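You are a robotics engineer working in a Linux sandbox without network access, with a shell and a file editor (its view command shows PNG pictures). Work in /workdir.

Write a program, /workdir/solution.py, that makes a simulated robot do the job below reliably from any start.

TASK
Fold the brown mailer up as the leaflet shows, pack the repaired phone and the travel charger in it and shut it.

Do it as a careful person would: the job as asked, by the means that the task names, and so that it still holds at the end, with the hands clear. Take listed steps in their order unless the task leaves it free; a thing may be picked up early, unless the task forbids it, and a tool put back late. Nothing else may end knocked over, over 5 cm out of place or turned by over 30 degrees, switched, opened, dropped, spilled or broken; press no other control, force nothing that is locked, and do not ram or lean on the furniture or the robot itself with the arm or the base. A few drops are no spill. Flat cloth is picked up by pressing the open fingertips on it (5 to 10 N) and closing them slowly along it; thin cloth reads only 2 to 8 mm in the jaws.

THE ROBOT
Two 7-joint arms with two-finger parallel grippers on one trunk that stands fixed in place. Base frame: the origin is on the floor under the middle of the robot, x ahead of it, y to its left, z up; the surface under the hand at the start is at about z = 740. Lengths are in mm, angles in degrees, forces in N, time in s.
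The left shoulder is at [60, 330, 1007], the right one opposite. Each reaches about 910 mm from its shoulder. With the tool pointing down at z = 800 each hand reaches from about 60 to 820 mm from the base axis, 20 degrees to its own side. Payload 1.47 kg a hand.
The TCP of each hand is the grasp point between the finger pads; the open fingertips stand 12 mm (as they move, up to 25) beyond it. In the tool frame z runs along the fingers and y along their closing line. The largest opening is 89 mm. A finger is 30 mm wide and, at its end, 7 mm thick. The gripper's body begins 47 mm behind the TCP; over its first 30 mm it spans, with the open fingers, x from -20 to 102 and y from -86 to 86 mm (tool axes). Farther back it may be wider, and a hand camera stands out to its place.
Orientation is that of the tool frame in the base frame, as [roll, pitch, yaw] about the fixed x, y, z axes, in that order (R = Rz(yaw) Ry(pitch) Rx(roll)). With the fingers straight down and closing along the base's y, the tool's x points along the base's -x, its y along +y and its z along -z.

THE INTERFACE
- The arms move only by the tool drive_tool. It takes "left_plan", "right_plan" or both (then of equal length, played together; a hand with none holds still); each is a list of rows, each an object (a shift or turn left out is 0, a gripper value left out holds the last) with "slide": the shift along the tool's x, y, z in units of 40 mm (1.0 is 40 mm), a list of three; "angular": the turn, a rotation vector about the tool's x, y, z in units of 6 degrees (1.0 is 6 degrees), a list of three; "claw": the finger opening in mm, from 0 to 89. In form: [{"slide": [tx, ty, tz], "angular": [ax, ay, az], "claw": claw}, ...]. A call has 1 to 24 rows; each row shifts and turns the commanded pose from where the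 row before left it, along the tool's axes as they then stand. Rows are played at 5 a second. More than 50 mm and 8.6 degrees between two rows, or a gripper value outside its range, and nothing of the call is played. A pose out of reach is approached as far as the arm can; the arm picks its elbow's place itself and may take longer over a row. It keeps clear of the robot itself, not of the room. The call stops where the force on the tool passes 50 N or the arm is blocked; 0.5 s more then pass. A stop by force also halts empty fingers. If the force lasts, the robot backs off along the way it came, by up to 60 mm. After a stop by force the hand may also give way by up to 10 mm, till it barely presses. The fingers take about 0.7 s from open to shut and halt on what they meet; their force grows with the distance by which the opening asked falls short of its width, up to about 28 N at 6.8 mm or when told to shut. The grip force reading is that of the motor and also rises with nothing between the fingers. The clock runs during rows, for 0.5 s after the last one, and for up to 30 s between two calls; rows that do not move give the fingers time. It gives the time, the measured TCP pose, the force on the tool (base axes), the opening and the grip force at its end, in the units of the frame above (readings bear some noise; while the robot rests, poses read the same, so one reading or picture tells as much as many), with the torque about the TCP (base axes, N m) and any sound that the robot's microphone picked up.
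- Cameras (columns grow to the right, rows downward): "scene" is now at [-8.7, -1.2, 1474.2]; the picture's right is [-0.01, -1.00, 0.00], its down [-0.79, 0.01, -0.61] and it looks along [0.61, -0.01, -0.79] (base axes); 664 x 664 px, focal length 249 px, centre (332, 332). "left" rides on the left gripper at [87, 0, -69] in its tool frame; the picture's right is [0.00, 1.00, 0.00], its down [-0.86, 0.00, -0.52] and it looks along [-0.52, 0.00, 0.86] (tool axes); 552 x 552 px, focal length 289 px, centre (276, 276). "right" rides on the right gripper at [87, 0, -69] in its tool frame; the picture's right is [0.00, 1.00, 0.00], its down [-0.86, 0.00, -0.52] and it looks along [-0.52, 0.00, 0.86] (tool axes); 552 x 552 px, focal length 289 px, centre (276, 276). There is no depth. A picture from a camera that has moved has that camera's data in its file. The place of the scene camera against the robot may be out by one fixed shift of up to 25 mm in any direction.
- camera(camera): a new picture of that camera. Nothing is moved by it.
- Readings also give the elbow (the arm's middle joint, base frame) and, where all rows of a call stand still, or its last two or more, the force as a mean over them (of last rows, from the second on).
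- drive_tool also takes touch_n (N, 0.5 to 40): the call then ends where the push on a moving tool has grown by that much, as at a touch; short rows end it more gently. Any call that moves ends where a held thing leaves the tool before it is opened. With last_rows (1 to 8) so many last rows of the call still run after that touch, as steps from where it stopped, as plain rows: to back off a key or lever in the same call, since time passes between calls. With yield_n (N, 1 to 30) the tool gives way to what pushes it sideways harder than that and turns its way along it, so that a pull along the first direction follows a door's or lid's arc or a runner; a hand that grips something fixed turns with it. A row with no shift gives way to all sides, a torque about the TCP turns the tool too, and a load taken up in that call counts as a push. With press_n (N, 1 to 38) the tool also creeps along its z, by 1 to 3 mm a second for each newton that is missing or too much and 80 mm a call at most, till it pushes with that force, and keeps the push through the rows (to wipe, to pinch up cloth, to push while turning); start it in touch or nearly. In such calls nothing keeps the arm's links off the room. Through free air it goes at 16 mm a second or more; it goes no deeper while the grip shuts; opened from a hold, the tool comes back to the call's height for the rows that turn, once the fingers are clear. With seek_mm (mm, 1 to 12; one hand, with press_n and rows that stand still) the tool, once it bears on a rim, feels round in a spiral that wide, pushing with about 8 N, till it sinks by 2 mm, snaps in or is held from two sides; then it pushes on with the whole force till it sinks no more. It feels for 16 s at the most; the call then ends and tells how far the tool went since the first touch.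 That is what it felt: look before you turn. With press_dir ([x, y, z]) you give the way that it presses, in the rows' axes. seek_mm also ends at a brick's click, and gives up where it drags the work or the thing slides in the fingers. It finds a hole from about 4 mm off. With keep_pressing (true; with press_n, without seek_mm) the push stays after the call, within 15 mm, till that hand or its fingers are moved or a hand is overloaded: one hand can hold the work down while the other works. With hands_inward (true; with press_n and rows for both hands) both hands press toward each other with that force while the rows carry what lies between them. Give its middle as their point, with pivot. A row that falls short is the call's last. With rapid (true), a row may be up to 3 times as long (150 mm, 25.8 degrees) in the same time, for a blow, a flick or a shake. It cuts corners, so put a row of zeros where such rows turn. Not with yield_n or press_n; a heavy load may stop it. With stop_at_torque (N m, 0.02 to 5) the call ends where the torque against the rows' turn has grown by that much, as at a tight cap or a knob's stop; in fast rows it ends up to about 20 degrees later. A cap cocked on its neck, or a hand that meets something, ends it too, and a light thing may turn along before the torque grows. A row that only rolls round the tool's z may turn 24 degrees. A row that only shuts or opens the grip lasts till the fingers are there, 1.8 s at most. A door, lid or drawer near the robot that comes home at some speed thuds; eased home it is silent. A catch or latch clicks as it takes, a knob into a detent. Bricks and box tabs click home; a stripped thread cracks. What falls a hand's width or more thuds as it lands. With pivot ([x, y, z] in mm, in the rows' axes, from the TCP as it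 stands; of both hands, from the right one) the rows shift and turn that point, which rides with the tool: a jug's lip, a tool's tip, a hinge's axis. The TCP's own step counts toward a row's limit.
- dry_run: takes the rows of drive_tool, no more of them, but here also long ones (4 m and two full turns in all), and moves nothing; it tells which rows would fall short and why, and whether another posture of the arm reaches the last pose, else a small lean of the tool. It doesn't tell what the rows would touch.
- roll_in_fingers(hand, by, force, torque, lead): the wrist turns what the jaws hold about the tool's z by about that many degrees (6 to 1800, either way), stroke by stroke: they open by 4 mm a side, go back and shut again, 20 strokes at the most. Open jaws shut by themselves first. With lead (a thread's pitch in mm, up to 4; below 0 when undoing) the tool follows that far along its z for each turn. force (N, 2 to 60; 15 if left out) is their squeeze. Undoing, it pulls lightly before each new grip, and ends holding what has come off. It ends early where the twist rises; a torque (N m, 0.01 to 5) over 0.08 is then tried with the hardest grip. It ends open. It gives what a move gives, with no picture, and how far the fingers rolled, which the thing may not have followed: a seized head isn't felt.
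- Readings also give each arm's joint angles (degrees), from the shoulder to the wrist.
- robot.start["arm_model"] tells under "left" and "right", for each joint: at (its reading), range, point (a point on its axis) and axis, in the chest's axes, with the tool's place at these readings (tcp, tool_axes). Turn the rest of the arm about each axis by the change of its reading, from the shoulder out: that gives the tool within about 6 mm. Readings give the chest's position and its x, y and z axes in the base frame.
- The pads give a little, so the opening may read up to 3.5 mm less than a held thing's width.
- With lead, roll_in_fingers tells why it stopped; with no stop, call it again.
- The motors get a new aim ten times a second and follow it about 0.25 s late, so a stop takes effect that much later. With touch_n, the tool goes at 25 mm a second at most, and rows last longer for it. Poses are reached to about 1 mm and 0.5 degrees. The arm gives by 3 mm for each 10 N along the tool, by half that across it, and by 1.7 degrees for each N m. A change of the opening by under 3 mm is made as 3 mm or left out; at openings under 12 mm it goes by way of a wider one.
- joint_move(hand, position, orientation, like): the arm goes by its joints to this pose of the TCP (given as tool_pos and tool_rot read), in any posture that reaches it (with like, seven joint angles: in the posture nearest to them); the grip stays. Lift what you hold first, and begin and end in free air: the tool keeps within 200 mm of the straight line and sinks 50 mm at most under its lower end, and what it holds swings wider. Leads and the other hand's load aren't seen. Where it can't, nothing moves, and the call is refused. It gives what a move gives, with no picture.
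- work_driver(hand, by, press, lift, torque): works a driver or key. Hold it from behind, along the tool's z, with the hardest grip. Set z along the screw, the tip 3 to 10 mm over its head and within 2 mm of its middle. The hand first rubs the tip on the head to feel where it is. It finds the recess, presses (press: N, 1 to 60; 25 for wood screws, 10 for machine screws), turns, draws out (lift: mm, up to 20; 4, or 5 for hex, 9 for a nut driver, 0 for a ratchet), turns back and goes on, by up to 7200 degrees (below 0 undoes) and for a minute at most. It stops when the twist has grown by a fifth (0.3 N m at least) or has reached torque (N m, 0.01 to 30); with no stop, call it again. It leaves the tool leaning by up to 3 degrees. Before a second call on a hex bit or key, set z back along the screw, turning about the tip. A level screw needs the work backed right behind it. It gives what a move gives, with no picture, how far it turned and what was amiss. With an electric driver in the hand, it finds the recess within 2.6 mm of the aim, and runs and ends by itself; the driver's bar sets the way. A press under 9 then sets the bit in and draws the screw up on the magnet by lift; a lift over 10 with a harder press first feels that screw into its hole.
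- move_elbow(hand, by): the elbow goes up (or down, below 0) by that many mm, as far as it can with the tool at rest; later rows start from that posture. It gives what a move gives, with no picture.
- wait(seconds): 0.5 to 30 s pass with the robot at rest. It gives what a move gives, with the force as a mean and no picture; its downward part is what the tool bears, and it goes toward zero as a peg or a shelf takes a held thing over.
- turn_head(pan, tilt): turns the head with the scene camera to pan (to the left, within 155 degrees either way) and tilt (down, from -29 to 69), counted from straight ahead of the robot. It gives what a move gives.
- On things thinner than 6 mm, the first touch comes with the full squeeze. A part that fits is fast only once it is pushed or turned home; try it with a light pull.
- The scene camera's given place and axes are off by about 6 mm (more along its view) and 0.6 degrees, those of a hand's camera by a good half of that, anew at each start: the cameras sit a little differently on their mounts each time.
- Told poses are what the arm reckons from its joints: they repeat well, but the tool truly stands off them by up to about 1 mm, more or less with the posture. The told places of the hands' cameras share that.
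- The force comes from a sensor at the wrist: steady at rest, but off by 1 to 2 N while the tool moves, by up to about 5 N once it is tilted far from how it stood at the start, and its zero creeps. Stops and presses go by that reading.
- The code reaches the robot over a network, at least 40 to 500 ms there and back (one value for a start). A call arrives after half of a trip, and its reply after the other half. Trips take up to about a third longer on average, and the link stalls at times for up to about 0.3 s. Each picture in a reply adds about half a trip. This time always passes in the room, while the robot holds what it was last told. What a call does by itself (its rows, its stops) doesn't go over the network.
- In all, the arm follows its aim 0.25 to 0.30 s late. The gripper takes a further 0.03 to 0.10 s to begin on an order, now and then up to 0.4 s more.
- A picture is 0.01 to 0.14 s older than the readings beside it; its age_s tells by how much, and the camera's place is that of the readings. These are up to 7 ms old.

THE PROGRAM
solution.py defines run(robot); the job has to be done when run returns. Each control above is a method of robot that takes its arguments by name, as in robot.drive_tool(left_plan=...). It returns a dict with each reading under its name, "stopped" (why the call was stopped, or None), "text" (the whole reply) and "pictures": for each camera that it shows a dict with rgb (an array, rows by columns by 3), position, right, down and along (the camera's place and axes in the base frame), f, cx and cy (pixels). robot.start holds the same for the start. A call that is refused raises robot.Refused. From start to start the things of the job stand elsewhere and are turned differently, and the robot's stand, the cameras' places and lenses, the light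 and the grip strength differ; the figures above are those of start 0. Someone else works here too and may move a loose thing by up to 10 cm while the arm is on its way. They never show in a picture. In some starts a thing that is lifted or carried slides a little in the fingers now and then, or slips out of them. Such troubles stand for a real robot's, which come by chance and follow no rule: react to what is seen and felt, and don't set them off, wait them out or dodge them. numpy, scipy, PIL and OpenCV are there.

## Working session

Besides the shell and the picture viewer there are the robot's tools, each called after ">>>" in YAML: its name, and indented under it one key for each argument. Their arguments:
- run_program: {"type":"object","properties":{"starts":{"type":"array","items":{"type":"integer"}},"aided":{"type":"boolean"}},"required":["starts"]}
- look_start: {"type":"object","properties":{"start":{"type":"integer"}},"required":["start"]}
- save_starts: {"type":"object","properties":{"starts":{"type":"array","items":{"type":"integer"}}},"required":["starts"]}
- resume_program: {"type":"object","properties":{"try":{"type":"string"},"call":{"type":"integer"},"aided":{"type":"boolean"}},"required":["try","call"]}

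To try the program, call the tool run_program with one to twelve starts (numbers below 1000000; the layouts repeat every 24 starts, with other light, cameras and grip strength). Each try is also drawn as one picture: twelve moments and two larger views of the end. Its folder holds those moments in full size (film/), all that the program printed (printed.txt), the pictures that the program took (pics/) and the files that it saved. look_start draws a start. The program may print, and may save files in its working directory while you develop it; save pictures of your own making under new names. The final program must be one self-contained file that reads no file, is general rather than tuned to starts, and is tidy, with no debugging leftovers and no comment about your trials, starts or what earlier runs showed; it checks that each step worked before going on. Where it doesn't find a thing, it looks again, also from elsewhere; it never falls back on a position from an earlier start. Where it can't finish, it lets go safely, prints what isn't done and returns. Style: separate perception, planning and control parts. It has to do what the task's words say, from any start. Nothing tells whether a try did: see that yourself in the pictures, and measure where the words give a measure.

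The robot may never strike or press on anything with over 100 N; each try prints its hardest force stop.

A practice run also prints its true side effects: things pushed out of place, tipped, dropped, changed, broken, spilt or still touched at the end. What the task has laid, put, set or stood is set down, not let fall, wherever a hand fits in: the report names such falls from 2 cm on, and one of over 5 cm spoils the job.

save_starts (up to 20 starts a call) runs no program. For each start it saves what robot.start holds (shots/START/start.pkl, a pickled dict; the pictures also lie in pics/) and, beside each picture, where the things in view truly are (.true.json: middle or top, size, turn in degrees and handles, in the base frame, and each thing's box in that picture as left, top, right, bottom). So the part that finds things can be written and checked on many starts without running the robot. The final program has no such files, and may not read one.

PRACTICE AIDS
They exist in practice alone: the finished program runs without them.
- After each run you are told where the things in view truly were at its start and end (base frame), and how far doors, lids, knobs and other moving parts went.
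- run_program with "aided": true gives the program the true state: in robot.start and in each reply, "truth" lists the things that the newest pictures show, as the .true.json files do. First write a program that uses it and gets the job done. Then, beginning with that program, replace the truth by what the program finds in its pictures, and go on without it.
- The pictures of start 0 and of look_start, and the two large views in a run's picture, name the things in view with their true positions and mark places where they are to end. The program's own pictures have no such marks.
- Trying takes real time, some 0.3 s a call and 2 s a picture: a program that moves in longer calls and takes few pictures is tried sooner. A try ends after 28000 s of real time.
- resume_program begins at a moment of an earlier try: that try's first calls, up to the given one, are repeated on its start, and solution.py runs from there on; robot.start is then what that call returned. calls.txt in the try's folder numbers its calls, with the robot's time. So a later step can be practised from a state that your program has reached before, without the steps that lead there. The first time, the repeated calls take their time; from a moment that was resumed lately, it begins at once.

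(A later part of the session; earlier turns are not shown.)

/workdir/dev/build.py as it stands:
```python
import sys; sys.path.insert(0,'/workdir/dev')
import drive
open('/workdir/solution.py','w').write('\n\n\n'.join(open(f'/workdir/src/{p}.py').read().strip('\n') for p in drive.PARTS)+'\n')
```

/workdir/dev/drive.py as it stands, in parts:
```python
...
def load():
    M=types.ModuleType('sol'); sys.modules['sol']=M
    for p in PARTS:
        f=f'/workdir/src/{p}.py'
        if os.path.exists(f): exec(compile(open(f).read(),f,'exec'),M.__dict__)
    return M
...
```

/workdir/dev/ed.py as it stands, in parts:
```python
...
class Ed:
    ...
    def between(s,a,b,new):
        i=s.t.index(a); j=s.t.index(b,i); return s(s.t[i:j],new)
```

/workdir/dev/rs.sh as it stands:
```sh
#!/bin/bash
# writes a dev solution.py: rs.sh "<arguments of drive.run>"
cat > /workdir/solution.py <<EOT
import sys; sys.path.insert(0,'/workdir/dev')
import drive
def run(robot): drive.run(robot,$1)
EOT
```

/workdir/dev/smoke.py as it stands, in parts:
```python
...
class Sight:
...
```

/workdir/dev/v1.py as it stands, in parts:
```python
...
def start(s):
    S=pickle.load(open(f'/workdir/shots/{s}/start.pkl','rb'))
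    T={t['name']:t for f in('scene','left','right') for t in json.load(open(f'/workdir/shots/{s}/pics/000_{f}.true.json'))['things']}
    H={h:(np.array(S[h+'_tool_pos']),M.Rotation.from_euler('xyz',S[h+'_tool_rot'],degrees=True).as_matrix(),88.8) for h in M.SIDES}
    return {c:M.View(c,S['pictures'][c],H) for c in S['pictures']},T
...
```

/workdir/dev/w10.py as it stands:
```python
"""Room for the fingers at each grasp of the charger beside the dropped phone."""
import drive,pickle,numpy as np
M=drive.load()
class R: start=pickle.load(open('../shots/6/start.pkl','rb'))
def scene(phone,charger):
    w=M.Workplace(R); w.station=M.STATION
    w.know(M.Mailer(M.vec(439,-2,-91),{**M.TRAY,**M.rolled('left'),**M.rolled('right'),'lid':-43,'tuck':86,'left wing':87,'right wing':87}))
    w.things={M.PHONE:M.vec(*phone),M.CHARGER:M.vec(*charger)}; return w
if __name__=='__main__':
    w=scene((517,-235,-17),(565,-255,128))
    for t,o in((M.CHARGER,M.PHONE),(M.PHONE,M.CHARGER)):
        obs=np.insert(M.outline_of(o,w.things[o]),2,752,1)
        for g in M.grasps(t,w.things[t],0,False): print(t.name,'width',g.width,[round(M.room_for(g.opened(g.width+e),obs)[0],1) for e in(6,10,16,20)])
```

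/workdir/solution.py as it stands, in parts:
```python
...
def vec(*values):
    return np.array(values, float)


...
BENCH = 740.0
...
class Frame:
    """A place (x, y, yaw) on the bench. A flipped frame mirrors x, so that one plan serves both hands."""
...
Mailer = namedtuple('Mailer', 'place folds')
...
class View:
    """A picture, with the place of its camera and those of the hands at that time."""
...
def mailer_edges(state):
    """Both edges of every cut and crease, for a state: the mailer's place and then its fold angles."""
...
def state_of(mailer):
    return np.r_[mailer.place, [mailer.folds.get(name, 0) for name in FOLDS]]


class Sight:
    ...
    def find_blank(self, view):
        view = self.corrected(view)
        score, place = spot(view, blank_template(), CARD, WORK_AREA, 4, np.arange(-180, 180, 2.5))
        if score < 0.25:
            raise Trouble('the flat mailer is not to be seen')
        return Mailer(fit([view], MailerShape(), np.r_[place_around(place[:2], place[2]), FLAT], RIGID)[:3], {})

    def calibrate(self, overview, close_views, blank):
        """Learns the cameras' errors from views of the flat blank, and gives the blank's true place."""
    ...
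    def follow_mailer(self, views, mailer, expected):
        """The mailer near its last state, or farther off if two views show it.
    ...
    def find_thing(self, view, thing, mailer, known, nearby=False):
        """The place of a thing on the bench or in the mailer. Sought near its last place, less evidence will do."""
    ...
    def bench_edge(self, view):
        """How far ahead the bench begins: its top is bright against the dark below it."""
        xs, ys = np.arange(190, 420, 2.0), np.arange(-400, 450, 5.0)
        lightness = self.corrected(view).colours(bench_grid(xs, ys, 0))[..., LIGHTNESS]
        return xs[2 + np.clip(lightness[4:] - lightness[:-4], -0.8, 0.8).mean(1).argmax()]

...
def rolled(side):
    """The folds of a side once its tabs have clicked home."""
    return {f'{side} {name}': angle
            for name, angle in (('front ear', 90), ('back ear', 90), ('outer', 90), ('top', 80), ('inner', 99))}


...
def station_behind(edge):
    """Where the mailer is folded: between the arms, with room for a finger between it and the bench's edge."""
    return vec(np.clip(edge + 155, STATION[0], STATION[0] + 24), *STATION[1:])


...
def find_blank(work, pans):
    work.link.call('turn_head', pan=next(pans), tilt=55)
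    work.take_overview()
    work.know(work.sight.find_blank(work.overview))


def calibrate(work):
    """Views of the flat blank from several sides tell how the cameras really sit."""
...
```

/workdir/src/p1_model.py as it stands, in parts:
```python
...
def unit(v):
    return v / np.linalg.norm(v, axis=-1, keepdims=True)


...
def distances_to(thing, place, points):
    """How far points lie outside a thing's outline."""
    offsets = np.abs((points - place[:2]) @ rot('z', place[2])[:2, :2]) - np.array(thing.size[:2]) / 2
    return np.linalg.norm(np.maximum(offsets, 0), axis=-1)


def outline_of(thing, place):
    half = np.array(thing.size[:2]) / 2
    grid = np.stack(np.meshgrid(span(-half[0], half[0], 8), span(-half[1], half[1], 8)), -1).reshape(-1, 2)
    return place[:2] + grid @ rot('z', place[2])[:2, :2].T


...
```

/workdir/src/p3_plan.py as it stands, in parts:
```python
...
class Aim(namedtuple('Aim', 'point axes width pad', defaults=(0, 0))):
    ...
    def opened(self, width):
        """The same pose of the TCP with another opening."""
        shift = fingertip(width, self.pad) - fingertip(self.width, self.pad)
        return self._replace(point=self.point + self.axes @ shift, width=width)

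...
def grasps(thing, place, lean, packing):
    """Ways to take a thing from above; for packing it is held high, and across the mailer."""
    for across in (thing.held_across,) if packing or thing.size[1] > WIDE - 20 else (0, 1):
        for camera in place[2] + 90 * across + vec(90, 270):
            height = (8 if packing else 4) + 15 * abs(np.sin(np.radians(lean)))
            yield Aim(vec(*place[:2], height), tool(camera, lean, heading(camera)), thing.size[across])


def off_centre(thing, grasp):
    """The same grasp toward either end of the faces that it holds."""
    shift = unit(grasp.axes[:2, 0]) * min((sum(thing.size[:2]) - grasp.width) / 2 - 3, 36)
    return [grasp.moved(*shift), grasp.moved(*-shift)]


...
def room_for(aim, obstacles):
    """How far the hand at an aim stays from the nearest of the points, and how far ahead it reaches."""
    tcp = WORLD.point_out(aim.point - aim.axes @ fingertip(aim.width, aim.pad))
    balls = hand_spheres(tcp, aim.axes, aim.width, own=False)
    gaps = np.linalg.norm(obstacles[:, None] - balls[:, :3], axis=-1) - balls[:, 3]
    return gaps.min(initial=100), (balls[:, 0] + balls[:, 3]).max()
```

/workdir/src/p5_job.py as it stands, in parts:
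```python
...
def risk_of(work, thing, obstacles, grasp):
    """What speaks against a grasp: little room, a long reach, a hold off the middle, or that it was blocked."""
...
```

View /workdir/dev/in.png

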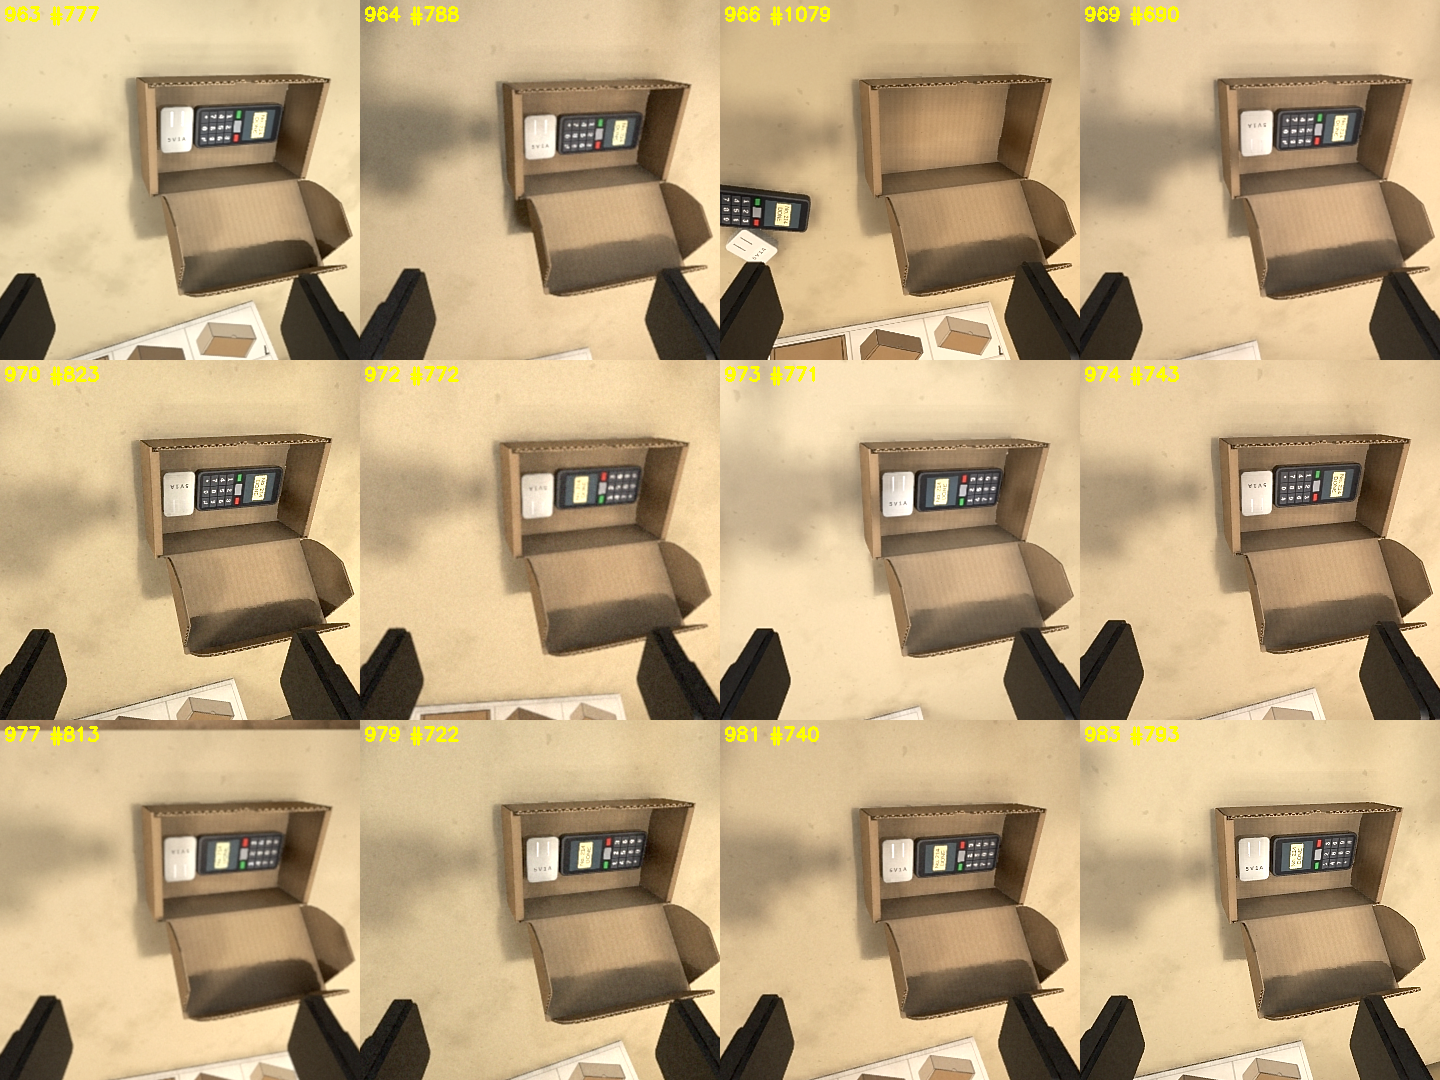

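View /workdir/dev/lid.png

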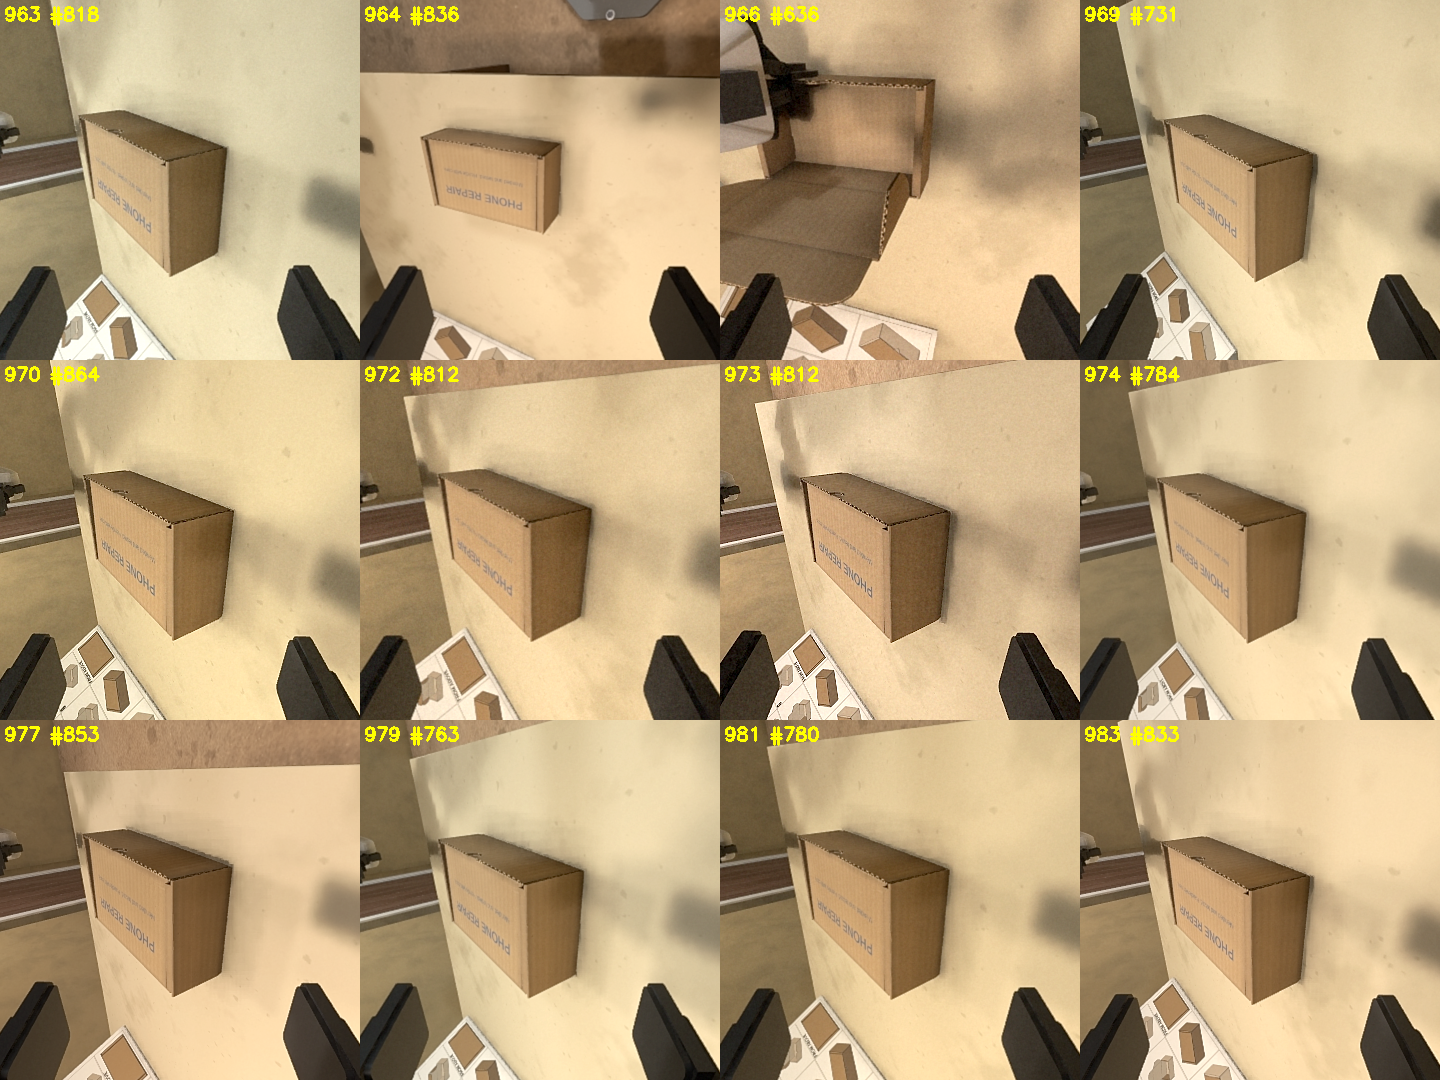

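```bash
cd /workdir; ls runs/085_start966; ls runs/085_start966/pics | grep png | tr '\n' ' '; sed -n 640,720p runs/085_start966/calls.txt | cut -c1-170; cat runs/085_start966/printed.txt | head -8; cat dev/ends.py
```

```text
calls.txt
film
film.png
pics
printed.txt
solution.py
000_left.png 000_right.png 000_scene.png 019_scene.png 025_right.png 033_right.png 038_right.png 048_left.png 055_left.png 057_left.png 062_scene.png 070_right.png 072_right.png 087_scene.png 094_right.png 097_right.png 1005_right.png 1010_scene.png 1014_right.png 1016_right.png 1024_right.png 1029_scene.png 1033_right.png 1035_right.png 1043_right.png 1048_scene.png 1052_right.png 1054_right.png 1061_right.png 1066_scene.png 1070_right.png 1072_right.png 1079_right.png 110_scene.png 123_scene.png 148_scene.png 169_scene.png 190_scene.png 206_scene.png 223_scene.png 241_right.png 282_right.png 312_right.png 329_right.png 347_right.png 372_right.png 393_right.png 414_right.png 438_right.png 462_left.png 486_left.png 506_left.png 527_right.png 554_right.png 574_left.png 599_left.png 617_left.png 636_left.png 659_right.png 678_right.png 682_right.png 703_right.png 711_scene.png 717_right.png 719_right.png 731_right.png 736_scene.png 740_right.png 742_right.png 749_right.png 754_scene.png 758_right.png 760_right.png 768_right.png 773_scene.png 777_right.png 779_right.png 786_right.png 791_scene.png 795_right.png 797_right.png 805_right.png 810_scene.png 814_right.png 816_right.png 823_right.png 828_scene.png 832_right.png 834_right.png 842_right.png 847_scene.png 851_right.png 853_right.png 861_right.png 866_scene.png 870_right.png 872_right.png 879_right.png 884_scene.png 888_right.png 890_right.png 897_right.png 902_scene.png 906_right.png 908_right.png 915_right.png 920_scene.png 924_right.png 926_right.png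 933_right.png 938_scene.png 942_right.png 944_right.png 951_right.png 956_scene.png 960_right.png 962_right.png 969_right.png 974_scene.png 978_right.png 980_right.png 987_right.png 992_scene.png 996_right.png 998_right.png 640 1443.4 s joint_move
641 1445.1 s joint_move
642 1447.9 s drive_tool
643 1448.2 s camera
644 1450.9 s drive_tool
645 1462.2 s drive_tool
646 1465.3 s drive_tool
647 1467.4 s joint_move
648 1469.7 s joint_move
649 1471.8 s joint_move
650 1474.4 s joint_move
651 1474.7 s camera
652 1477.9 s joint_move
653 1479.4 s joint_move
654 1481.0 s joint_move
655 1482.8 s joint_move
656 1484.5 s joint_move
657 1484.8 s camera
658 1486.6 s drive_tool
659 1486.9 s camera
660 1489.9 s drive_tool
661 1492.0 s drive_tool
662 1495.4 s drive_tool
663 1497.1 s drive_tool
664 1498.8 s drive_tool
665 1500.2 s drive_tool
666 1502.5 s joint_move
667 1504.8 s joint_move
668 1507.1 s joint_move
669 1509.4 s joint_move
670 1511.3 s drive_tool
671 1511.6 s camera
672 1514.3 s drive_tool
673 1522.3 s joint_move
674 1524.5 s joint_move
675 1526.6 s joint_move
676 1527.0 s camera
677 1530.4 s joint_move
678 1532.3 s joint_move
679 1535.0 s joint_move
680 1535.3 s camera
681 1537.2 s drive_tool
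682 1537.6 s camera
683 1540.6 s drive_tool
684 1542.8 s drive_tool
685 1544.1 s drive_tool
686 1545.6 s joint_move
687 1547.1 s joint_move
688 1549.0 s drive_tool
689 1549.3 s camera
690 1552.0 s drive_tool
691 1560.6 s joint_move
692 1562.8 s joint_move
693 1564.9 s joint_move
694 1565.2 s camera
695 1568.2 s joint_move
696 1569.8 s joint_move
697 1571.5 s joint_move
698 1571.8 s camera
699 1573.7 s drive_tool
700 1574.0 s camera
701 1577.0 s drive_tool
702 1579.5 s drive_tool
703 1580.8 s drive_tool
704 1584.1 s joint_move
705 1586.6 s joint_move
706 1589.1 s joint_move
707 1591.0 s drive_tool
708 1591.3 s camera
709 1594.0 s drive_tool
710 1602.5 s joint_move
711 1604.8 s joint_move
712 1607.1 s joint_move
713 1607.4 s camera
714 1611.5 s joint_move
715 1613.4 s joint_move
716 1615.3 s joint_move
717 1615.7 s camera
718 1617.6 s drive_tool
719 1618.0 s camera
720 1620.9 s drive_tool
Trouble while trying to pack the phone and the charger: the load slipped from the fingers.
Trouble while trying to pack the phone and the charger: the fingers came down on the charger.
Trouble while trying to pack the phone and the charger: the fingers came down on the charger.
Trouble while trying to pack the phone and the charger: the fingers came down on the charger.
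Trouble while trying to pack the phone and the charger: the fingers came down on the charger.
Trouble while trying to pack the phone and the charger: the fingers came down on the charger.
Trouble while trying to pack the phone and the charger: the fingers came down on the charger.
Trouble while trying to pack the phone and the charger: the fingers came down on the charger.
"""Sheets of the last look inside and the last look at the lid, for the starts of a run."""
import sys,glob,cv2,numpy as np
run=sys.argv[1]; a=[];b=[]
for d in sorted(glob.glob(f'/workdir/runs/{run}_start*'),key=lambda d:int(d.split('start')[-1])):
    num=lambda f:int(f.split('/')[-1].split('_')[0])
    R=sorted(glob.glob(d+'/pics/*_right.png'),key=num); L=sorted(glob.glob(d+'/pics/*_left.png'),key=num)
    for out,f,crop in((a,R[-1],(slice(60,420),slice(100,460))),(b,L[-1],(slice(60,420),slice(100,460)))):
        im=cv2.imread(f)[crop].astype(np.float32); im=(255*np.clip(im/np.percentile(im,99),0,1)**0.8).astype(np.uint8)
        im=np.ascontiguousarray(im); cv2.putText(im,d.split('start')[-1]+' #%d'%num(f),(4,20),0,.6,(0,255,255),2); out.append(im)
for ims,name in((a,'in.png'),(b,'lid.png')):
    ims+=[ims[0]*0]*(-len(ims)%4); cv2.imwrite(name,np.vstack([np.hstack(ims[i:i+4]) for i in range(0,len(ims),4)]))
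```

```bash
cd /workdir; cat src/p1_model.py; cat src/p4_control.py
```

```text
"""Folds the brown mailer as its leaflet shows, packs the phone and the charger, and shuts it.

Lengths are in mm, angles in degrees, forces in N. The mailer's frame has its origin on the bench
under the middle of the base, y toward the lid and x toward the right side wall.
"""
import re
from collections import namedtuple
from contextlib import contextmanager, suppress
from copy import copy
from functools import partial
from itertools import cycle, islice, permutations, product

import cv2
import numpy as np
from scipy.spatial.transform import Rotation


class Trouble(Exception):
    """Something did not go as planned; the step may be tried again."""


# ======================================================================== geometry

def vec(*values):
    return np.array(values, float)


def unit(v):
    return v / np.linalg.norm(v, axis=-1, keepdims=True)


def rot(axis, degrees):
    axis = np.eye(3)['xyz'.index(axis)] if isinstance(axis, str) else unit(vec(*axis))
    cross = np.array([[0, -axis[2], axis[1]], [axis[2], 0, -axis[0]], [-axis[1], axis[0], 0]])
    angle = np.radians(degrees)
    return np.eye(3) + np.sin(angle) * cross + (1 - np.cos(angle)) * cross @ cross


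def turn_between(a, b):
    """The rotation vector, in degrees about the axes a, that leads to the axes b."""
    return np.degrees(Rotation.from_matrix(a.T @ b).as_rotvec())


def heading(degrees):
    return rot('z', degrees)[:, 0]


def wrap(degrees, period=360):
    return (degrees + period / 2) % period - period / 2


def ramp(x, xs, ys):
    return float(np.interp(x, xs, ys))


def span(first, last, step):
    """Evenly spaced values from first to last, both included, at most step apart."""
    return np.linspace(first, last, int(np.ceil(abs(last - first) / step)) + 1)


def rectangle(x0, x1, y0, y1):
    return [(x0, y0), (x1, y0), (x1, y1), (x0, y1)]


def within(points, outline, margin=0):
    """Which points lie in a convex outline, or less than the margin outside it."""
    corners = np.array(outline, float)
    sides = unit(np.roll(corners, -1, 0) - corners)
    offsets = points[..., None, :2] - corners
    left = sides[:, 0] * offsets[..., 1] - sides[:, 1] * offsets[..., 0]
    return (left >= -margin).all(-1) | (left <= margin).all(-1)


BENCH = 740.0
UP = vec(0, 0, 1)


class Frame:
    """A place (x, y, yaw) on the bench. A flipped frame mirrors x, so that one plan serves both hands."""

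    def __init__(self, place, flipped=False):
        sign = -1 if flipped else 1
        self.origin = vec(place[0], place[1], BENCH)
        self.axes = rot('z', place[2]) @ np.diag([sign, 1, 1])
        self.jaws = np.diag([1, sign, 1])

    def point_out(self, point):
        return self.origin + point @ self.axes.T

    def point_in(self, point):
        return (point - self.origin) @ self.axes

    def pose_out(self, point, axes):
        return self.point_out(point), self.axes @ axes @ self.jaws

    def pose_in(self, point, axes):
        return self.point_in(point), self.axes.T @ axes @ self.jaws


WORLD = Frame((0, 0, 0))


# ======================================================================== models

CARD = 2.7
SIDES = {'right': 1, 'left': -1}
Panel = namedtuple('Panel', 'parent hinge axis outline')


def mailer_panels():
    """The panels of the flat blank, each with the crease that joins it to its parent."""
    panels = {
        'base': Panel(None, None, None, rectangle(-98.3, 98.3, -56.5, 56.5)),
        'front': Panel('base', (0, -56.5), (-1, 0), rectangle(-95, 95, -117, -56.5)),
        'back': Panel('base', (0, 56.5), (1, 0), rectangle(-95, 95, 56.5, 117.4)),
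        'lid': Panel('back', (0, 117.4), (1, 0), rectangle(-87, 87, 117.4, 227.2)),
        'tuck': Panel('lid', (0, 227.2), (1, 0), [(-82, 227.2), (82, 227.2), (82, 263), (75, 277), (60, 282),
                                                  (-60, 282), (-75, 277), (-82, 263)]),
    }
    ear = [(95, 59.5), (147, 59.5), (147, 99.5), (124, 113.4), (95, 114.8)]
    for side, sign in SIDES.items():
        for name, parent, outline in (
                ('front ear', 'front', [(x, -y) for x, y in ear]),
                ('back ear', 'back', ear),
                ('outer', 'base', rectangle(98.3, 159.3, -58, 58)),
                ('top', f'{side} outer', rectangle(159.3, 166.1, -54, 54)),
                ('inner', f'{side} top', [(166.1, -54), (226.8, -51.3), (226.8, 51.3), (166.1, 54)]),
                ('wing', 'lid', [(87, 120), (105, 126), (126, 144), (138.5, 168), (138.5, 202.5), (87, 220)])):
            outline = [(sign * x, y) for x, y in outline]
            panels[f'{side} {name}'] = Panel(parent, (outline[0][0], 0), (0, -sign), outline)
    return panels


PANELS = mailer_panels()


def panel_poses(folds):
    """Each panel's middle plane in the mailer's frame, for the given fold angles."""
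    poses = {'base': (np.eye(3), UP * CARD / 2)}
    for name, panel in PANELS.items():
        if panel.parent:
            axes, origin = poses[panel.parent]
            turn, hinge = rot((*panel.axis, 0), folds.get(name, 0)), vec(*panel.hinge, 0)
            poses[name] = axes @ turn, origin + axes @ (hinge - turn @ hinge)
    return poses


# The mailer's state: its place (x, y, yaw) and the angles of its folds.
Mailer = namedtuple('Mailer', 'place folds')

# A thing to pack: its size, the axis by which it is held in the mailer, and its seat (x, y, yaw) there.
Thing = namedtuple('Thing', 'name size held_across seat')
PHONE = Thing('phone', (49, 114, 16), 0, (-22.5, -1, 90))
CHARGER = Thing('charger', (38, 52, 20), 1, (59, -1, 0))
STICKER = rectangle(-15.2, 15.2, 17.4, 34.2)


def distances_to(thing, place, points):
    """How far points lie outside a thing's outline."""
    offsets = np.abs((points - place[:2]) @ rot('z', place[2])[:2, :2]) - np.array(thing.size[:2]) / 2
    return np.linalg.norm(np.maximum(offsets, 0), axis=-1)


def outline_of(thing, place):
    half = np.array(thing.size[:2]) / 2
    grid = np.stack(np.meshgrid(span(-half[0], half[0], 8), span(-half[1], half[1], 8)), -1).reshape(-1, 2)
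    return place[:2] + grid @ rot('z', place[2])[:2, :2].T


WIDE = 89  # the largest opening of the fingers


def finger_reach(width):
    """How far the fingertips stand beyond the TCP; they swing on 55 mm links."""
    return np.sqrt(55 ** 2 - (width / 2 - 9) ** 2) - 29.7


def shut_fingers():
    """Points on the surface of the shut fingers, from the middle of their tips, in tool axes."""
    profile = [(0, 0), (6.5, 0), (7, -11), (13, -11), (13, -43)]
    rim = np.vstack([np.linspace(a, b, 14) for a, b in zip(profile, profile[1:])])
    return np.array([(x, sign * y, z) for x in span(-15, 15, 4) for sign in (1, -1) for y, z in rim])


SHUT_FINGERS = shut_fingers()


def damped_step(jacobian, error):
    step = jacobian.T @ np.linalg.solve(jacobian @ jacobian.T + 0.002 * np.eye(len(error)), error)
    return np.degrees(step) / max(1, 2 * np.abs(step).max())


class Arm:
    """The kinematics of one arm, from the robot's own description of it."""

    def __init__(self, start, name):
        model, chest = start['arm_model'][name], np.array(start['chest position'])
        self.outward = -SIDES[name]
        self.home = np.array(model['at'])
        self.low, self.high = np.array(model['range']).T
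        self.points, self.axes = np.array(model['point']) + chest, unit(np.array(model['axis']))
        self.tool = np.array(model['tcp']) + chest, np.array(model['tool_axes']).T
        self.shoulder = self.points[0]

    def forward(self, joints):
        """The TCP, the tool's axes, and each joint's point and axis."""
        turn, shift, points, axes = np.eye(3), np.zeros(3), [], []
        for point, axis, angle in zip(self.points, self.axes, joints - self.home):
            points.append(turn @ point + shift)
            axes.append(turn @ axis)
            step = rot(axis, angle)
            shift, turn = shift + turn @ (point - step @ point), turn @ step
        return turn @ self.tool[0] + shift, turn @ self.tool[1], np.array(points), np.array(axes)

    def solve(self, pose, joints, swing):
        """Joints near the given ones for a pose, with the elbow swung outward by that angle; or None."""
        for _ in range(40):
            tcp, tool_axes, points, axes = self.forward(joints)
            line = points[5] - points[0]
            normal = rot(line, -self.outward * swing) @ unit(np.cross(line, UP))
            error = np.r_[(pose[0] - tcp) / 200, Rotation.from_matrix(pose[1] @ tool_axes.T).as_rotvec(),
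                          (points[0] - points[3]) @ normal / 300]
            if np.linalg.norm(error) < 5e-3:
                return joints
            elbow = np.r_[np.cross(axes[:3], points[3] - points[:3]) @ normal / 300, np.zeros(4)]
            jacobian = np.r_[np.cross(axes, tcp - points).T / 200, axes.T, [elbow]]
            joints = joints + damped_step(jacobian, error)
        return None

    def follow(self, poses, swing):
        """The joints for each of the poses in turn, or None if one is out of reach."""
        point, axes = poses[0]
        wrist = point - 200 * axes[:, 2] - self.shoulder
        twist = 75 * np.sign(swing)
        joints = vec(-self.outward * np.degrees(np.arctan2(wrist[1], wrist[0])) - twist, 6 + swing, twist,
                     132, -swing, 57, 0)
        _, now, _, joint_axes = self.forward(joints)
        joints[6] = (np.degrees(np.arctan2(axes[:, 0] @ now[:, 1], axes[:, 0] @ now[:, 0]))
                     * np.sign(joint_axes[6] @ now[:, 2]))
        path = []
        for pose in poses:
            joints = self.solve(pose, joints, swing)
            if joints is None:
                return None
            path.append(joints)
        path = np.array(path)
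        return path - 360 * np.round((path.max(0) + path.min(0) - self.low - self.high) / 720)

    def passage(self, joints, goal):
        """Postures between two, such that the tool neither sinks, tilts nor swings sideways on the way."""
        count = int(np.abs((goal - joints) / (30, 30, 30, 30, 40, 40, 80)).max()) + 1
        stops, weights = np.linspace(joints, goal, count + 1), vec(0.0001, 0.005, 0.005, 1, 1, 1)
        ends = [np.r_[tcp, axes[:, 2]] for tcp, axes, _, _ in map(self.forward, (joints, goal))]
        line = np.linspace(*ends, count + 1)
        for _, i in product(range(10), range(1, count)):
            stops[i] = (stops[i - 1] + stops[i + 1]) / 2
            for _ in range(2):
                tcp, tool_axes, points, axes = self.forward(stops[i])
                jacobian = np.c_[np.cross(axes, tcp - points), np.cross(axes, tool_axes[:, 2])] * weights
                step = damped_step(jacobian.T, (line[i] - np.r_[tcp, tool_axes[:, 2]]) * weights)
                stops[i] = np.clip(stops[i] + step, self.low + 4, self.high - 4)
        return stops[1:-1]

    def postures(self, poses, swings):
        """(cost, first joints) for the postures that follow all the poses, the most comfortable first."""
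        found = []
        for swing in swings:
            path = self.follow(poses, swing)
            margin = -1 if path is None else np.minimum(path - self.low, self.high - path).min()
            if margin > 0:
                cost = 4 * max(0, 32 - margin) + 0.4 * abs(swing - 20) + 2 * max(0, 26 - path[:, 5].min())
                found.append((cost, path[0]))
        return sorted(found, key=lambda posture: posture[0])


# ======================================================================== control

GIVE = 0.55  # mm that the arm gives for each newton
SWINGS, CARRY_SWINGS, ROLL_SWINGS = (0, 20, 40, 55, 70), (0, 30, 55), (55, 62, 70)  # how far the elbow may swing out


class Link:
    """The line to the robot, with its latest readings."""

    def __init__(self, robot):
        self.robot, self.readings, self.clicks = robot, robot.start, 0

    def call(self, name, **arguments):
        try:
            reply = getattr(self.robot, name)(**arguments)
        except self.robot.Refused as refusal:
            raise Trouble(f'{name} was refused: {refusal}') from None
        if 'left_tool_pos' in reply:
            self.readings = reply
        self.clicks += sum(line.count('click') for line in reply['text'].splitlines() if 'heard' in line)
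        return reply

    def wait(self, seconds):
        self.call('wait', seconds=seconds)

    def picture(self, camera):
        return self.call('camera', camera=camera)['pictures'][camera]


class Hand:
    """One hand. Aims, shifts and forces are in its present frame."""

    def __init__(self, link, name):
        self.link, self.name = link, name
        self.frame = self.home = Frame(STATION, flipped=name == 'left')
        self.arm = Arm(link.robot.start, name)
        self.width, self.zero, self.command = self.opening(), np.zeros(3), self.pose()
        self.hold, self.pinching, self.partner = None, False, None

    @contextmanager
    def working_in(self, frame):
        before, self.frame = self.frame, frame
        try:
            yield
        finally:
            self.frame = before

    def reading(self, name):
        return np.array(self.link.readings[f'{self.name}_{name}'])

    def pose(self):
        return self.reading('tool_pos'), Rotation.from_euler('xyz', self.reading('tool_rot'), degrees=True).as_matrix()

    def opening(self):
        return float(self.reading('grip_width'))

    def force(self):
        """The force that the work puts on the tool."""
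        return (self.reading('contact_force') - self.zero) @ self.frame.axes

    def place(self, pad=0, commanded=False):
        """Where the hand is, or is told to be, as an aim."""
        tcp, axes = self.frame.pose_in(*(self.command if commanded else self.pose()))
        width = self.width if commanded else self.opening()
        return Aim(tcp + axes @ fingertip(width, pad), axes, width, pad)

    def settle(self):
        """In free air: takes the present pose as the commanded one and the present force as none."""
        self.command, self.zero = self.pose(), self.reading('contact_force')

    def resync(self, loaded=True):
        """Works out the commanded pose after a call that ended by itself."""
        (tcp, axes), load = self.pose(), self.reading('contact_force') - self.zero
        self.command = tcp - (GIVE * load if loaded and np.linalg.norm(load) > 2.5 else 0), axes

    def check_hold(self):
        if self.hold and not (self.opening() > 0.6 if self.pinching else self.force()[2] > 3):
            self.resync()
            self.hold = None
            raise Trouble(f'the {self.name} hand has lost its hold')

    def target(self, aim):
        return self.frame.pose_out(aim.point - aim.axes @ fingertip(aim.width, aim.pad), aim.axes)

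    def row(self, tcp, axes, width):
        """The row that leads toward a pose; the commanded pose follows it."""
        here, now = self.command
        slide, turn = (tcp - here) @ now, turn_between(now, axes)
        slide *= min(1, 49 / (np.linalg.norm(slide) + 1e-9))
        turn *= min(1, (23 if np.abs(turn[:2]).max() < 1e-3 else 8.5) / (np.linalg.norm(turn) + 1e-9))
        row = {'slide': (slide / 40).tolist(), 'angular': (turn / 6).tolist()}
        if width != self.width:
            row['claw'] = self.width = float(width)
        self.command = here + now @ slide, now @ Rotation.from_rotvec(np.radians(turn)).as_matrix()
        return row

    def go(self, aims, step=40, turn=8, touch=None, carrying=False, rows=24):
        """Moves through the aims, in rows of at most step and turn. True if a touch ended the move.

        Before every so many rows it makes sure that the other hand still has its hold.
        """
        stops, (here, now) = [], self.command
        for aim in aims:
            tcp, axes = self.target(aim)
            spin = turn_between(now, axes)
            count = int(np.ceil(max(np.linalg.norm(tcp - here) / step, np.linalg.norm(spin) / turn, 1)))
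            stops += [(here + (tcp - here) * part, now @ Rotation.from_rotvec(np.radians(spin * part)).as_matrix(),
                       aim.width) for part in np.arange(1, count + 1) / count]
            here, now = tcp, axes
        for _ in range(40):
            if not stops:
                return False
            self.partner.check_hold()
            plan = {f'{self.name}_plan': [self.row(*stop) for stop in stops[:rows]]}
            reply = self.link.call('drive_tool', **plan, **({'touch_n': touch} if touch else {}))
            stopped = reply['stopped']
            if stopped and 'left the tool' in stopped:
                self.resync(loaded=False)
                if carrying:
                    raise Trouble('the load slipped from the fingers')
                stops = stops[max(0, int(re.search(r'row (\d+)|$', stopped).group(1) or 1) - 1):]
            elif stopped or 'out of reach' in reply['text']:
                self.resync(loaded='now the measured' not in (stopped or ''))
                if touch and stopped and 'as was asked' in stopped:
                    return True
                short = re.search(r'.*out of reach.*|$', reply['text']).group()
                raise Trouble(f'the {self.name} hand was stopped: {stopped or short}')
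            else:
                stops = stops[rows:]
        raise Trouble(f'the {self.name} hand does not get on')

    def shift(self, offset, **how):
        aim = self.place(commanded=True)
        return self.go([aim.moved(*offset)], **how)

    def grip(self, width):
        """Sets the opening with the TCP at rest, and gives the opening reached."""
        self.link.call('drive_tool', **{f'{self.name}_plan': [{'claw': float(width)}]})
        self.width = width
        return self.opening()

    def push(self, force, rounds=3, tolerance=2):
        """Shifts the hand till it pushes with this force."""
        for _ in range(rounds):
            missing = vec(*force) + self.force()
            if np.abs(missing).max() < tolerance:
                break
            self.shift(missing * 0.5, step=6)

    def ease(self):
        self.push((0, 0, 0))
        self.resync()

    def keep_pressing(self, force):
        down = -self.command[1][2]
        self.link.call('drive_tool', **{f'{self.name}_plan': [{}] * 2}, press_n=force, keep_pressing=True,
                       press_dir=down.tolist())
        self.resync()

    def swing_to(self, pose, joints):
        """One move by the joints. True if it got there."""
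        try:
            reply = self.link.call('joint_move', hand=self.name, position=pose[0].tolist(), like=joints.tolist(),
                                   orientation=Rotation.from_matrix(pose[1]).as_euler('xyz', degrees=True).tolist())
        except Trouble:
            return False
        self.settle()
        return not reply['stopped']

    def enter(self, aims, swings=SWINGS):
        """Goes by the joints to the first aim, in a posture that suits all of them."""
        poses = [self.target(aim) for aim in aims]
        if aims[0].width != self.width:
            self.grip(aims[0].width)
        for _, joints in self.arm.postures(poses, swings):
            for stop in self.arm.passage(self.reading('joint angles'), joints):
                self.swing_to(self.arm.forward(stop), stop)
            if self.swing_to(poses[0], joints):
                return
        raise Trouble(f'the {self.name} arm does not get into a posture for its next move')

    def touch_down(self, aim, by=(), above=10, below=9):
        """Comes down on an aim, by way of others, till it touches, and gives the height at which it did."""
        self.go([*by, aim.moved(z=above)])
        self.settle()
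        if not self.go([aim.moved(z=-below)], step=4, touch=2):
            raise Trouble(f'the {self.name} hand felt nothing where it came down')
        return self.place(aim.pad).point[2]

    def press(self, aim, force, by=()):
        """Holds the work down at an aim, and keeps doing so while the other hand works."""
        by = by or [aim._replace(point=vec(*aim.point[:2], 110))]
        self.enter([aim.aside(), by[0], aim])
        self.touch_down(aim, by)
        self.push(force, rounds=4)
        self.keep_pressing(-force[2])
        self.hold = aim

    def pinch(self, aim, width, later=(), swings=SWINGS, aside=(-10, 160)):
        """Takes card by its faces, coming along the fingers with that opening."""
        around = aim.opened(width)
        self.enter([around.aside(*aside), around.drawn_back(100), around, *later], swings)
        self.go([around.drawn_back(100), around.drawn_back(45)])
        self.settle()
        self.hold, self.pinching = aim, True
        if self.go([around], touch=6):
            raise Trouble(f'the {self.name} fingers met the edge of the card')
        self.grip(15)
        if self.grip(0) < 0.6:
            raise Trouble(f'the {self.name} fingers found no card')

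    def withdraw(self):
        """Eases off, lets go, and leaves for the place beside the mailer: along the fingers, or up from a press."""
        pressing = self.hold and not self.pinching
        if self.hold:
            self.ease()
        if self.pinching:
            self.grip(min(WIDE, round(self.opening()) + 26))
        self.hold, self.pinching = None, False
        with self.working_in(self.home):
            aim = self.place(commanded=True)
            if aim.point[0] < 235 or aim.point[2] < 140:
                back = aim.drawn_back(80) if aim.point[2] < 140 and not pressing else aim
                x, y, z = back.point
                self.go([back._replace(point=vec(*point)) for point in (
                    (x, y, z), (x, y, max(z, 115)), (max(x, 260), y, max(z, 150)),
                    (max(x, 260), np.clip(y, -50, 20), max(z, 150)))])

    def rest(self):
        """Goes out of the head camera's view of the bench."""
        with self.working_in(self.home):
            if np.linalg.norm(self.place().point - REST.point) > 25:
                self.enter([REST.opened(self.width)], swings=(30, 55))


def drag_along(link, ways, force):
    """The hands press down at the first of their aims, in the base frame, and go through the others in step."""
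    plans = {}
    for hand, aims in ways.items():
        with hand.working_in(WORLD):
            hand.enter([aims[0].moved(z=100)] + aims[::4], CARRY_SWINGS)
            hand.touch_down(aims[0])
            hand.command = hand.target(aims[0])
            plans[f'{hand.name}_plan'] = [hand.row(*hand.target(aim), aim.width) for aim in aims[:1] * 5 + aims]
    link.call('drive_tool', **plans, press_n=force, touch_n=force + 18)
    for hand in ways:
        hand.resync()
        with hand.working_in(WORLD):
            aim = hand.place(commanded=True)
            hand.go([aim.moved(z=30), aim.moved(*50 * unit(hand.arm.shoulder[:2] - aim.point[:2]), 115)])
```

```bash
cd /workdir/dev; sed -n '/^def hand_spheres/,/^def /p' ../src/p2_sight.py | head -30; cat ed.py; cat > w12.py <<'EOF'
"""All grasps of either thing in the wedged case, with the model's room and the true gap of the fingers."""
from w10 import *
def finger_gap(g,other,at,out):
    x,y=np.meshgrid(np.linspace(-15,15,11),np.r_[np.linspace(0,out,8)]+g.width/2)
    p=np.vstack([g.point[:2]+x.reshape(-1,1)*M.unit(g.axes[:2,0])+s*y.reshape(-1,1)*g.axes[:2,1] for s in(1,-1)])
    return M.distances_to(other,at,p).min()
w=scene((517,-235,-17),(565,-255,128))
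for t,o in((M.CHARGER,M.PHONE),(M.PHONE,M.CHARGER)):
    obs=np.insert(M.outline_of(o,w.things[o]),2,752,1)
    for c in list(M.grasps(t,w.things[t],0,False))[::2]:
        for g in (c,*M.off_centre(t,c)):
            print(t.name,g.width,g.point,'room',[round(M.room_for(g.opened(g.width+e),obs)[0],1) for e in(8,16,20)],'gap',[round(finger_gap(g,o,w.things[o],e),1) for e in(11,17,23)],'risk %.0f'%M.risk_of(w,t,obs,g))
EOF
python w12.py
```

```text
def hand_spheres(tcp, axes, width, own):
    """Middles and radii of balls that cover a hand; its own camera sees the fingers only."""
    balls = [(x, sign * (width / 2 + 6 + bulge), z, 9 + bulge) for sign in (1, -1) for x in (-8, 8)
             for z, bulge in ((finger_reach(width) - 5, 0), (0, 0), (-12, 2), (-26, 6))]
    if not own:
        balls += [(0, sign * width / 2, -50, 30) for sign in (1, -1)] + [(87, 0, -72, 27), (60, 0, -105, 24)]
        balls += [(0, 0, z, 48) for z in span(-85, -260, 25)]
    balls = np.array(balls)
    return np.c_[tcp + balls[:, :3] @ axes.T, balls[:, 3]]


class View:
    """A picture, with the place of its camera and those of the hands at that time."""

    def __init__(self, camera, picture, hands):
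        self.camera = camera
        self.eye = np.array(picture['position'], float)
        self.axes = np.array([picture[axis] for axis in ('right', 'down', 'along')], float).T
        self.focal, self.centre = picture['f'], vec(picture['cx'], picture['cy']) - 0.5
        self.balls = np.vstack([hand_spheres(*hand, own=name == camera) for name, hand in hands.items()])
        colour = np.log(np.asarray(picture['rgb'], np.float32) + 12)
        self.image = np.dstack([colour.mean(-1), colour[..., 0] - colour[..., 2]])
        smooth = cv2.GaussianBlur(self.image, (0, 0), 0.6)
        self.slopes = np.dstack([cv2.Sobel(smooth, -1, 1, 0), cv2.Sobel(smooth, -1, 0, 1)]) / 8

    def corrected(self, error):
        """The view with its camera shifted and turned, both in its own axes."""
        view = copy(self)
        view.eye = self.eye + self.axes @ error[:3]
        view.axes = self.axes @ Rotation.from_rotvec(np.radians(error[3:])).as_matrix()
"""Small helper for exact replacements in the sources."""
class Ed:
    def __init__(s,p): s.p=p if p[0]=='/' else '/workdir/'+(f'src/{p}.py' if p[0]=='p' else p); s.t=open(s.p).read()
    def __call__(s,a,b,n=1):
        assert s.t.count(a)==n,(a,s.t.count(a)); s.t=s.t.replace(a,b); open(s.p,'w').write(s.t); return s
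    def between(s,a,b,new):
        i=s.t.index(a); j=s.t.index(b,i); return s(s.t[i:j],new)
charger 38 [ 565. -255.    4.] room [np.float64(-6.3), np.float64(-4.5), np.float64(-5.9)] gap [np.float64(0.0), np.float64(0.0), np.float64(0.0)] risk 84
charger 38 [ 546.9 -269.2    4. ] room [np.float64(-5.8), np.float64(-6.2), np.float64(-6.9)] gap [np.float64(0.0), np.float64(0.0), np.float64(0.0)] risk 132
charger 38 [ 583.1 -240.8    4. ] room [np.float64(3.6), np.float64(-0.1), np.float64(-1.8)] gap [np.float64(7.3), np.float64(2.3), np.float64(0.0)] risk 83
charger 52 [ 565. -255.    4.] room [np.float64(-5.3), np.float64(-6.5), np.float64(-5.3)] gap [np.float64(0.0), np.float64(0.0), np.float64(0.0)] risk 100
charger 52 [ 574.9 -267.6    4. ] room [np.float64(4.5), np.float64(1.9), np.float64(1.1)] gap [np.float64(6.8), np.float64(3.4), np.float64(0.0)] risk 57
charger 52 [ 555.1 -242.4    4. ] room [np.float64(-6.4), np.float64(-6.5), np.float64(-6.0)] gap [np.float64(0.0), np.float64(0.0), np.float64(0.0)] risk 124
phone 49 [ 517. -235.    4.] room [np.float64(-6.7), np.float64(-8.1), np.float64(-6.4)] gap [np.float64(0.0), np.float64(0.0), np.float64(0.0)] risk 113
phone 49 [ 527.5 -200.6    4. ] room [np.float64(5.3), np.float64(1.9), np.float64(0.5)] gap [np.float64(9.3), np.float64(4.4), np.float64(0.0)] risk 87
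phone 49 [ 506.5 -269.4    4. ] room [np.float64(-4.8), np.float64(-7.4), np.float64(-7.7)] gap [np.float64(0.0), np.float64(0.0), np.float64(0.0)] risk 162
```

>>> save_starts:
  starts: [966]

```text
shots/966: start.pkl, pics/000_scene.true.json, pics/000_right.true.json, pics/000_left.true.json
```

```bash
cd /workdir/dev; python - <<'EOF'
from ed import Ed
e=Ed('p5_job')
e('''def risk_of(work, thing, obstacles, grasp):
''','''def obstacles_for(work, thing):
    """Points of the standing mailer and of the other thing."""
    edges = mailer_edges(state_of(work.mailer)).points
    return np.vstack([edges[edges[:, 2] > BENCH + 10]] + [
        np.insert(outline_of(other, at), 2, BENCH + 12, 1) for other, at in work.things.items() if other != thing])


def risk_of(work, thing, obstacles, grasp):
''')
e.between('''    place, edges = work.things[thing], mailer_edges''','''    for centred in grasps''','''    place, risk = work.things[thing], partial(risk_of, work, thing, obstacles_for(work, thing))
''')
e('''        around = grasp.opened(grasp.width + (8 if boxed else 20))
''','''        tight = boxed or room_for(grasp.opened(grasp.width + 20), obstacles_for(work, thing))[0] < 4
        around = grasp.opened(grasp.width + (8 if tight else 20))
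''')
EOF
cat > w13.py <<'EOF'
"""Makes a state to resume try 085/966 from, just after the slip, out of that try's own pictures."""
import drive,pickle,json,cv2,numpy as np
M=drive.load(); D='../runs/085_start966/pics/'
def view(n):
    d=json.load(open(D+n+'.json')); d['rgb']=cv2.imread(D+n+'.png')[...,::-1]; cam=n.split('_')[1]
    if cam=='scene': return M.View(cam,d,{'x':(np.array([-999,0,0.]),np.eye(3),0)})
    R=np.array([d[k] for k in('right','down','along')]).T@np.array([[0,1,0],[-.857,0,-.515],[-.515,0,.857]])
    return M.View(cam,d,{cam:(np.array(d['position'])-R@[87,0,-69],R,89)})
S=M.Sight(); ov=view('019_scene'); b=S.find_blank(ov)
b=S.calibrate(ov,[view(n) for n in('025_right','033_right','038_right','048_left','055_left','057_left')],b)
station=M.station_behind(S.bench_edge(ov)); print('blank',b.place,'station',station,S.errors)
m=M.Mailer(M.vec(439,-2,-91),{**M.TRAY,**M.rolled('left'),**M.rolled('right'),'lid':-43,'tuck':86,'left wing':87,'right wing':87})
m=S.follow_mailer([view('703_right')],m,{'lid':-43,'tuck':86}); print(m.place,m.folds['lid'],m.folds['tuck'])
things={}
for t in(M.PHONE,M.CHARGER): things[t]=S.find_thing(view('711_scene'),t,m,things,False)
print(things)
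st=pickle.load(open('../shots/966/start.pkl','rb'))
pickle.dump(dict(T={},n=675,step='pack the phone and the charger',model={k:st[k] for k in('arm_model','chest position')},
    work=dict(mailer=m,station=station,things=things,raised={'left','right'},latched={'left','right'}),sight=S.__dict__,overview=ov,
    hands={n:dict(home=M.Frame(station,flipped=n=='left')) for n in M.SIDES}),open('../runs/state966.pkl','wb'))
EOF
python w13.py; python build.py; python smoke.py 2>&1 | tail -5; ./rs.sh "resume='state966.pkl'"; cat ../solution.py
```

```text
blank [435.9  88.3 152.8] station [450.   0. -90.] {'scene': array([-9. ,  4.7, 12.2,  0. , -0.1, -0.1]), 'left': array([-2.9, -0.2,  3.9,  0.1, -0.1, -0.2]), 'right': array([ 1.1,  7.4,  3.1,  0.1, -0.3,  0.1])}
[439.1  -2.8 -91. ] -42.63529340538224 86.392636825444
{Thing(name='phone', size=(49, 114, 16), held_across=0, seat=(-22.5, -1, 90)): array([ 671. , -242.6,  344.5]), Thing(name='charger', size=(38, 52, 20), held_across=1, seat=(59, -1, 0)): array([ 564.3, -256.8,  132.6])}
undefined: []
12 35 0 12   trouble in loosen the back wall : the finger did not find the edge of the card
53 54   trouble in loosen the front wall : the finger did not find the edge of the card
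42 19 43 38 17 71 61 38 43 35 34 40 = 647
import sys; sys.path.insert(0,'/workdir/dev')
import drive
def run(robot): drive.run(robot,resume='state966.pkl')
```

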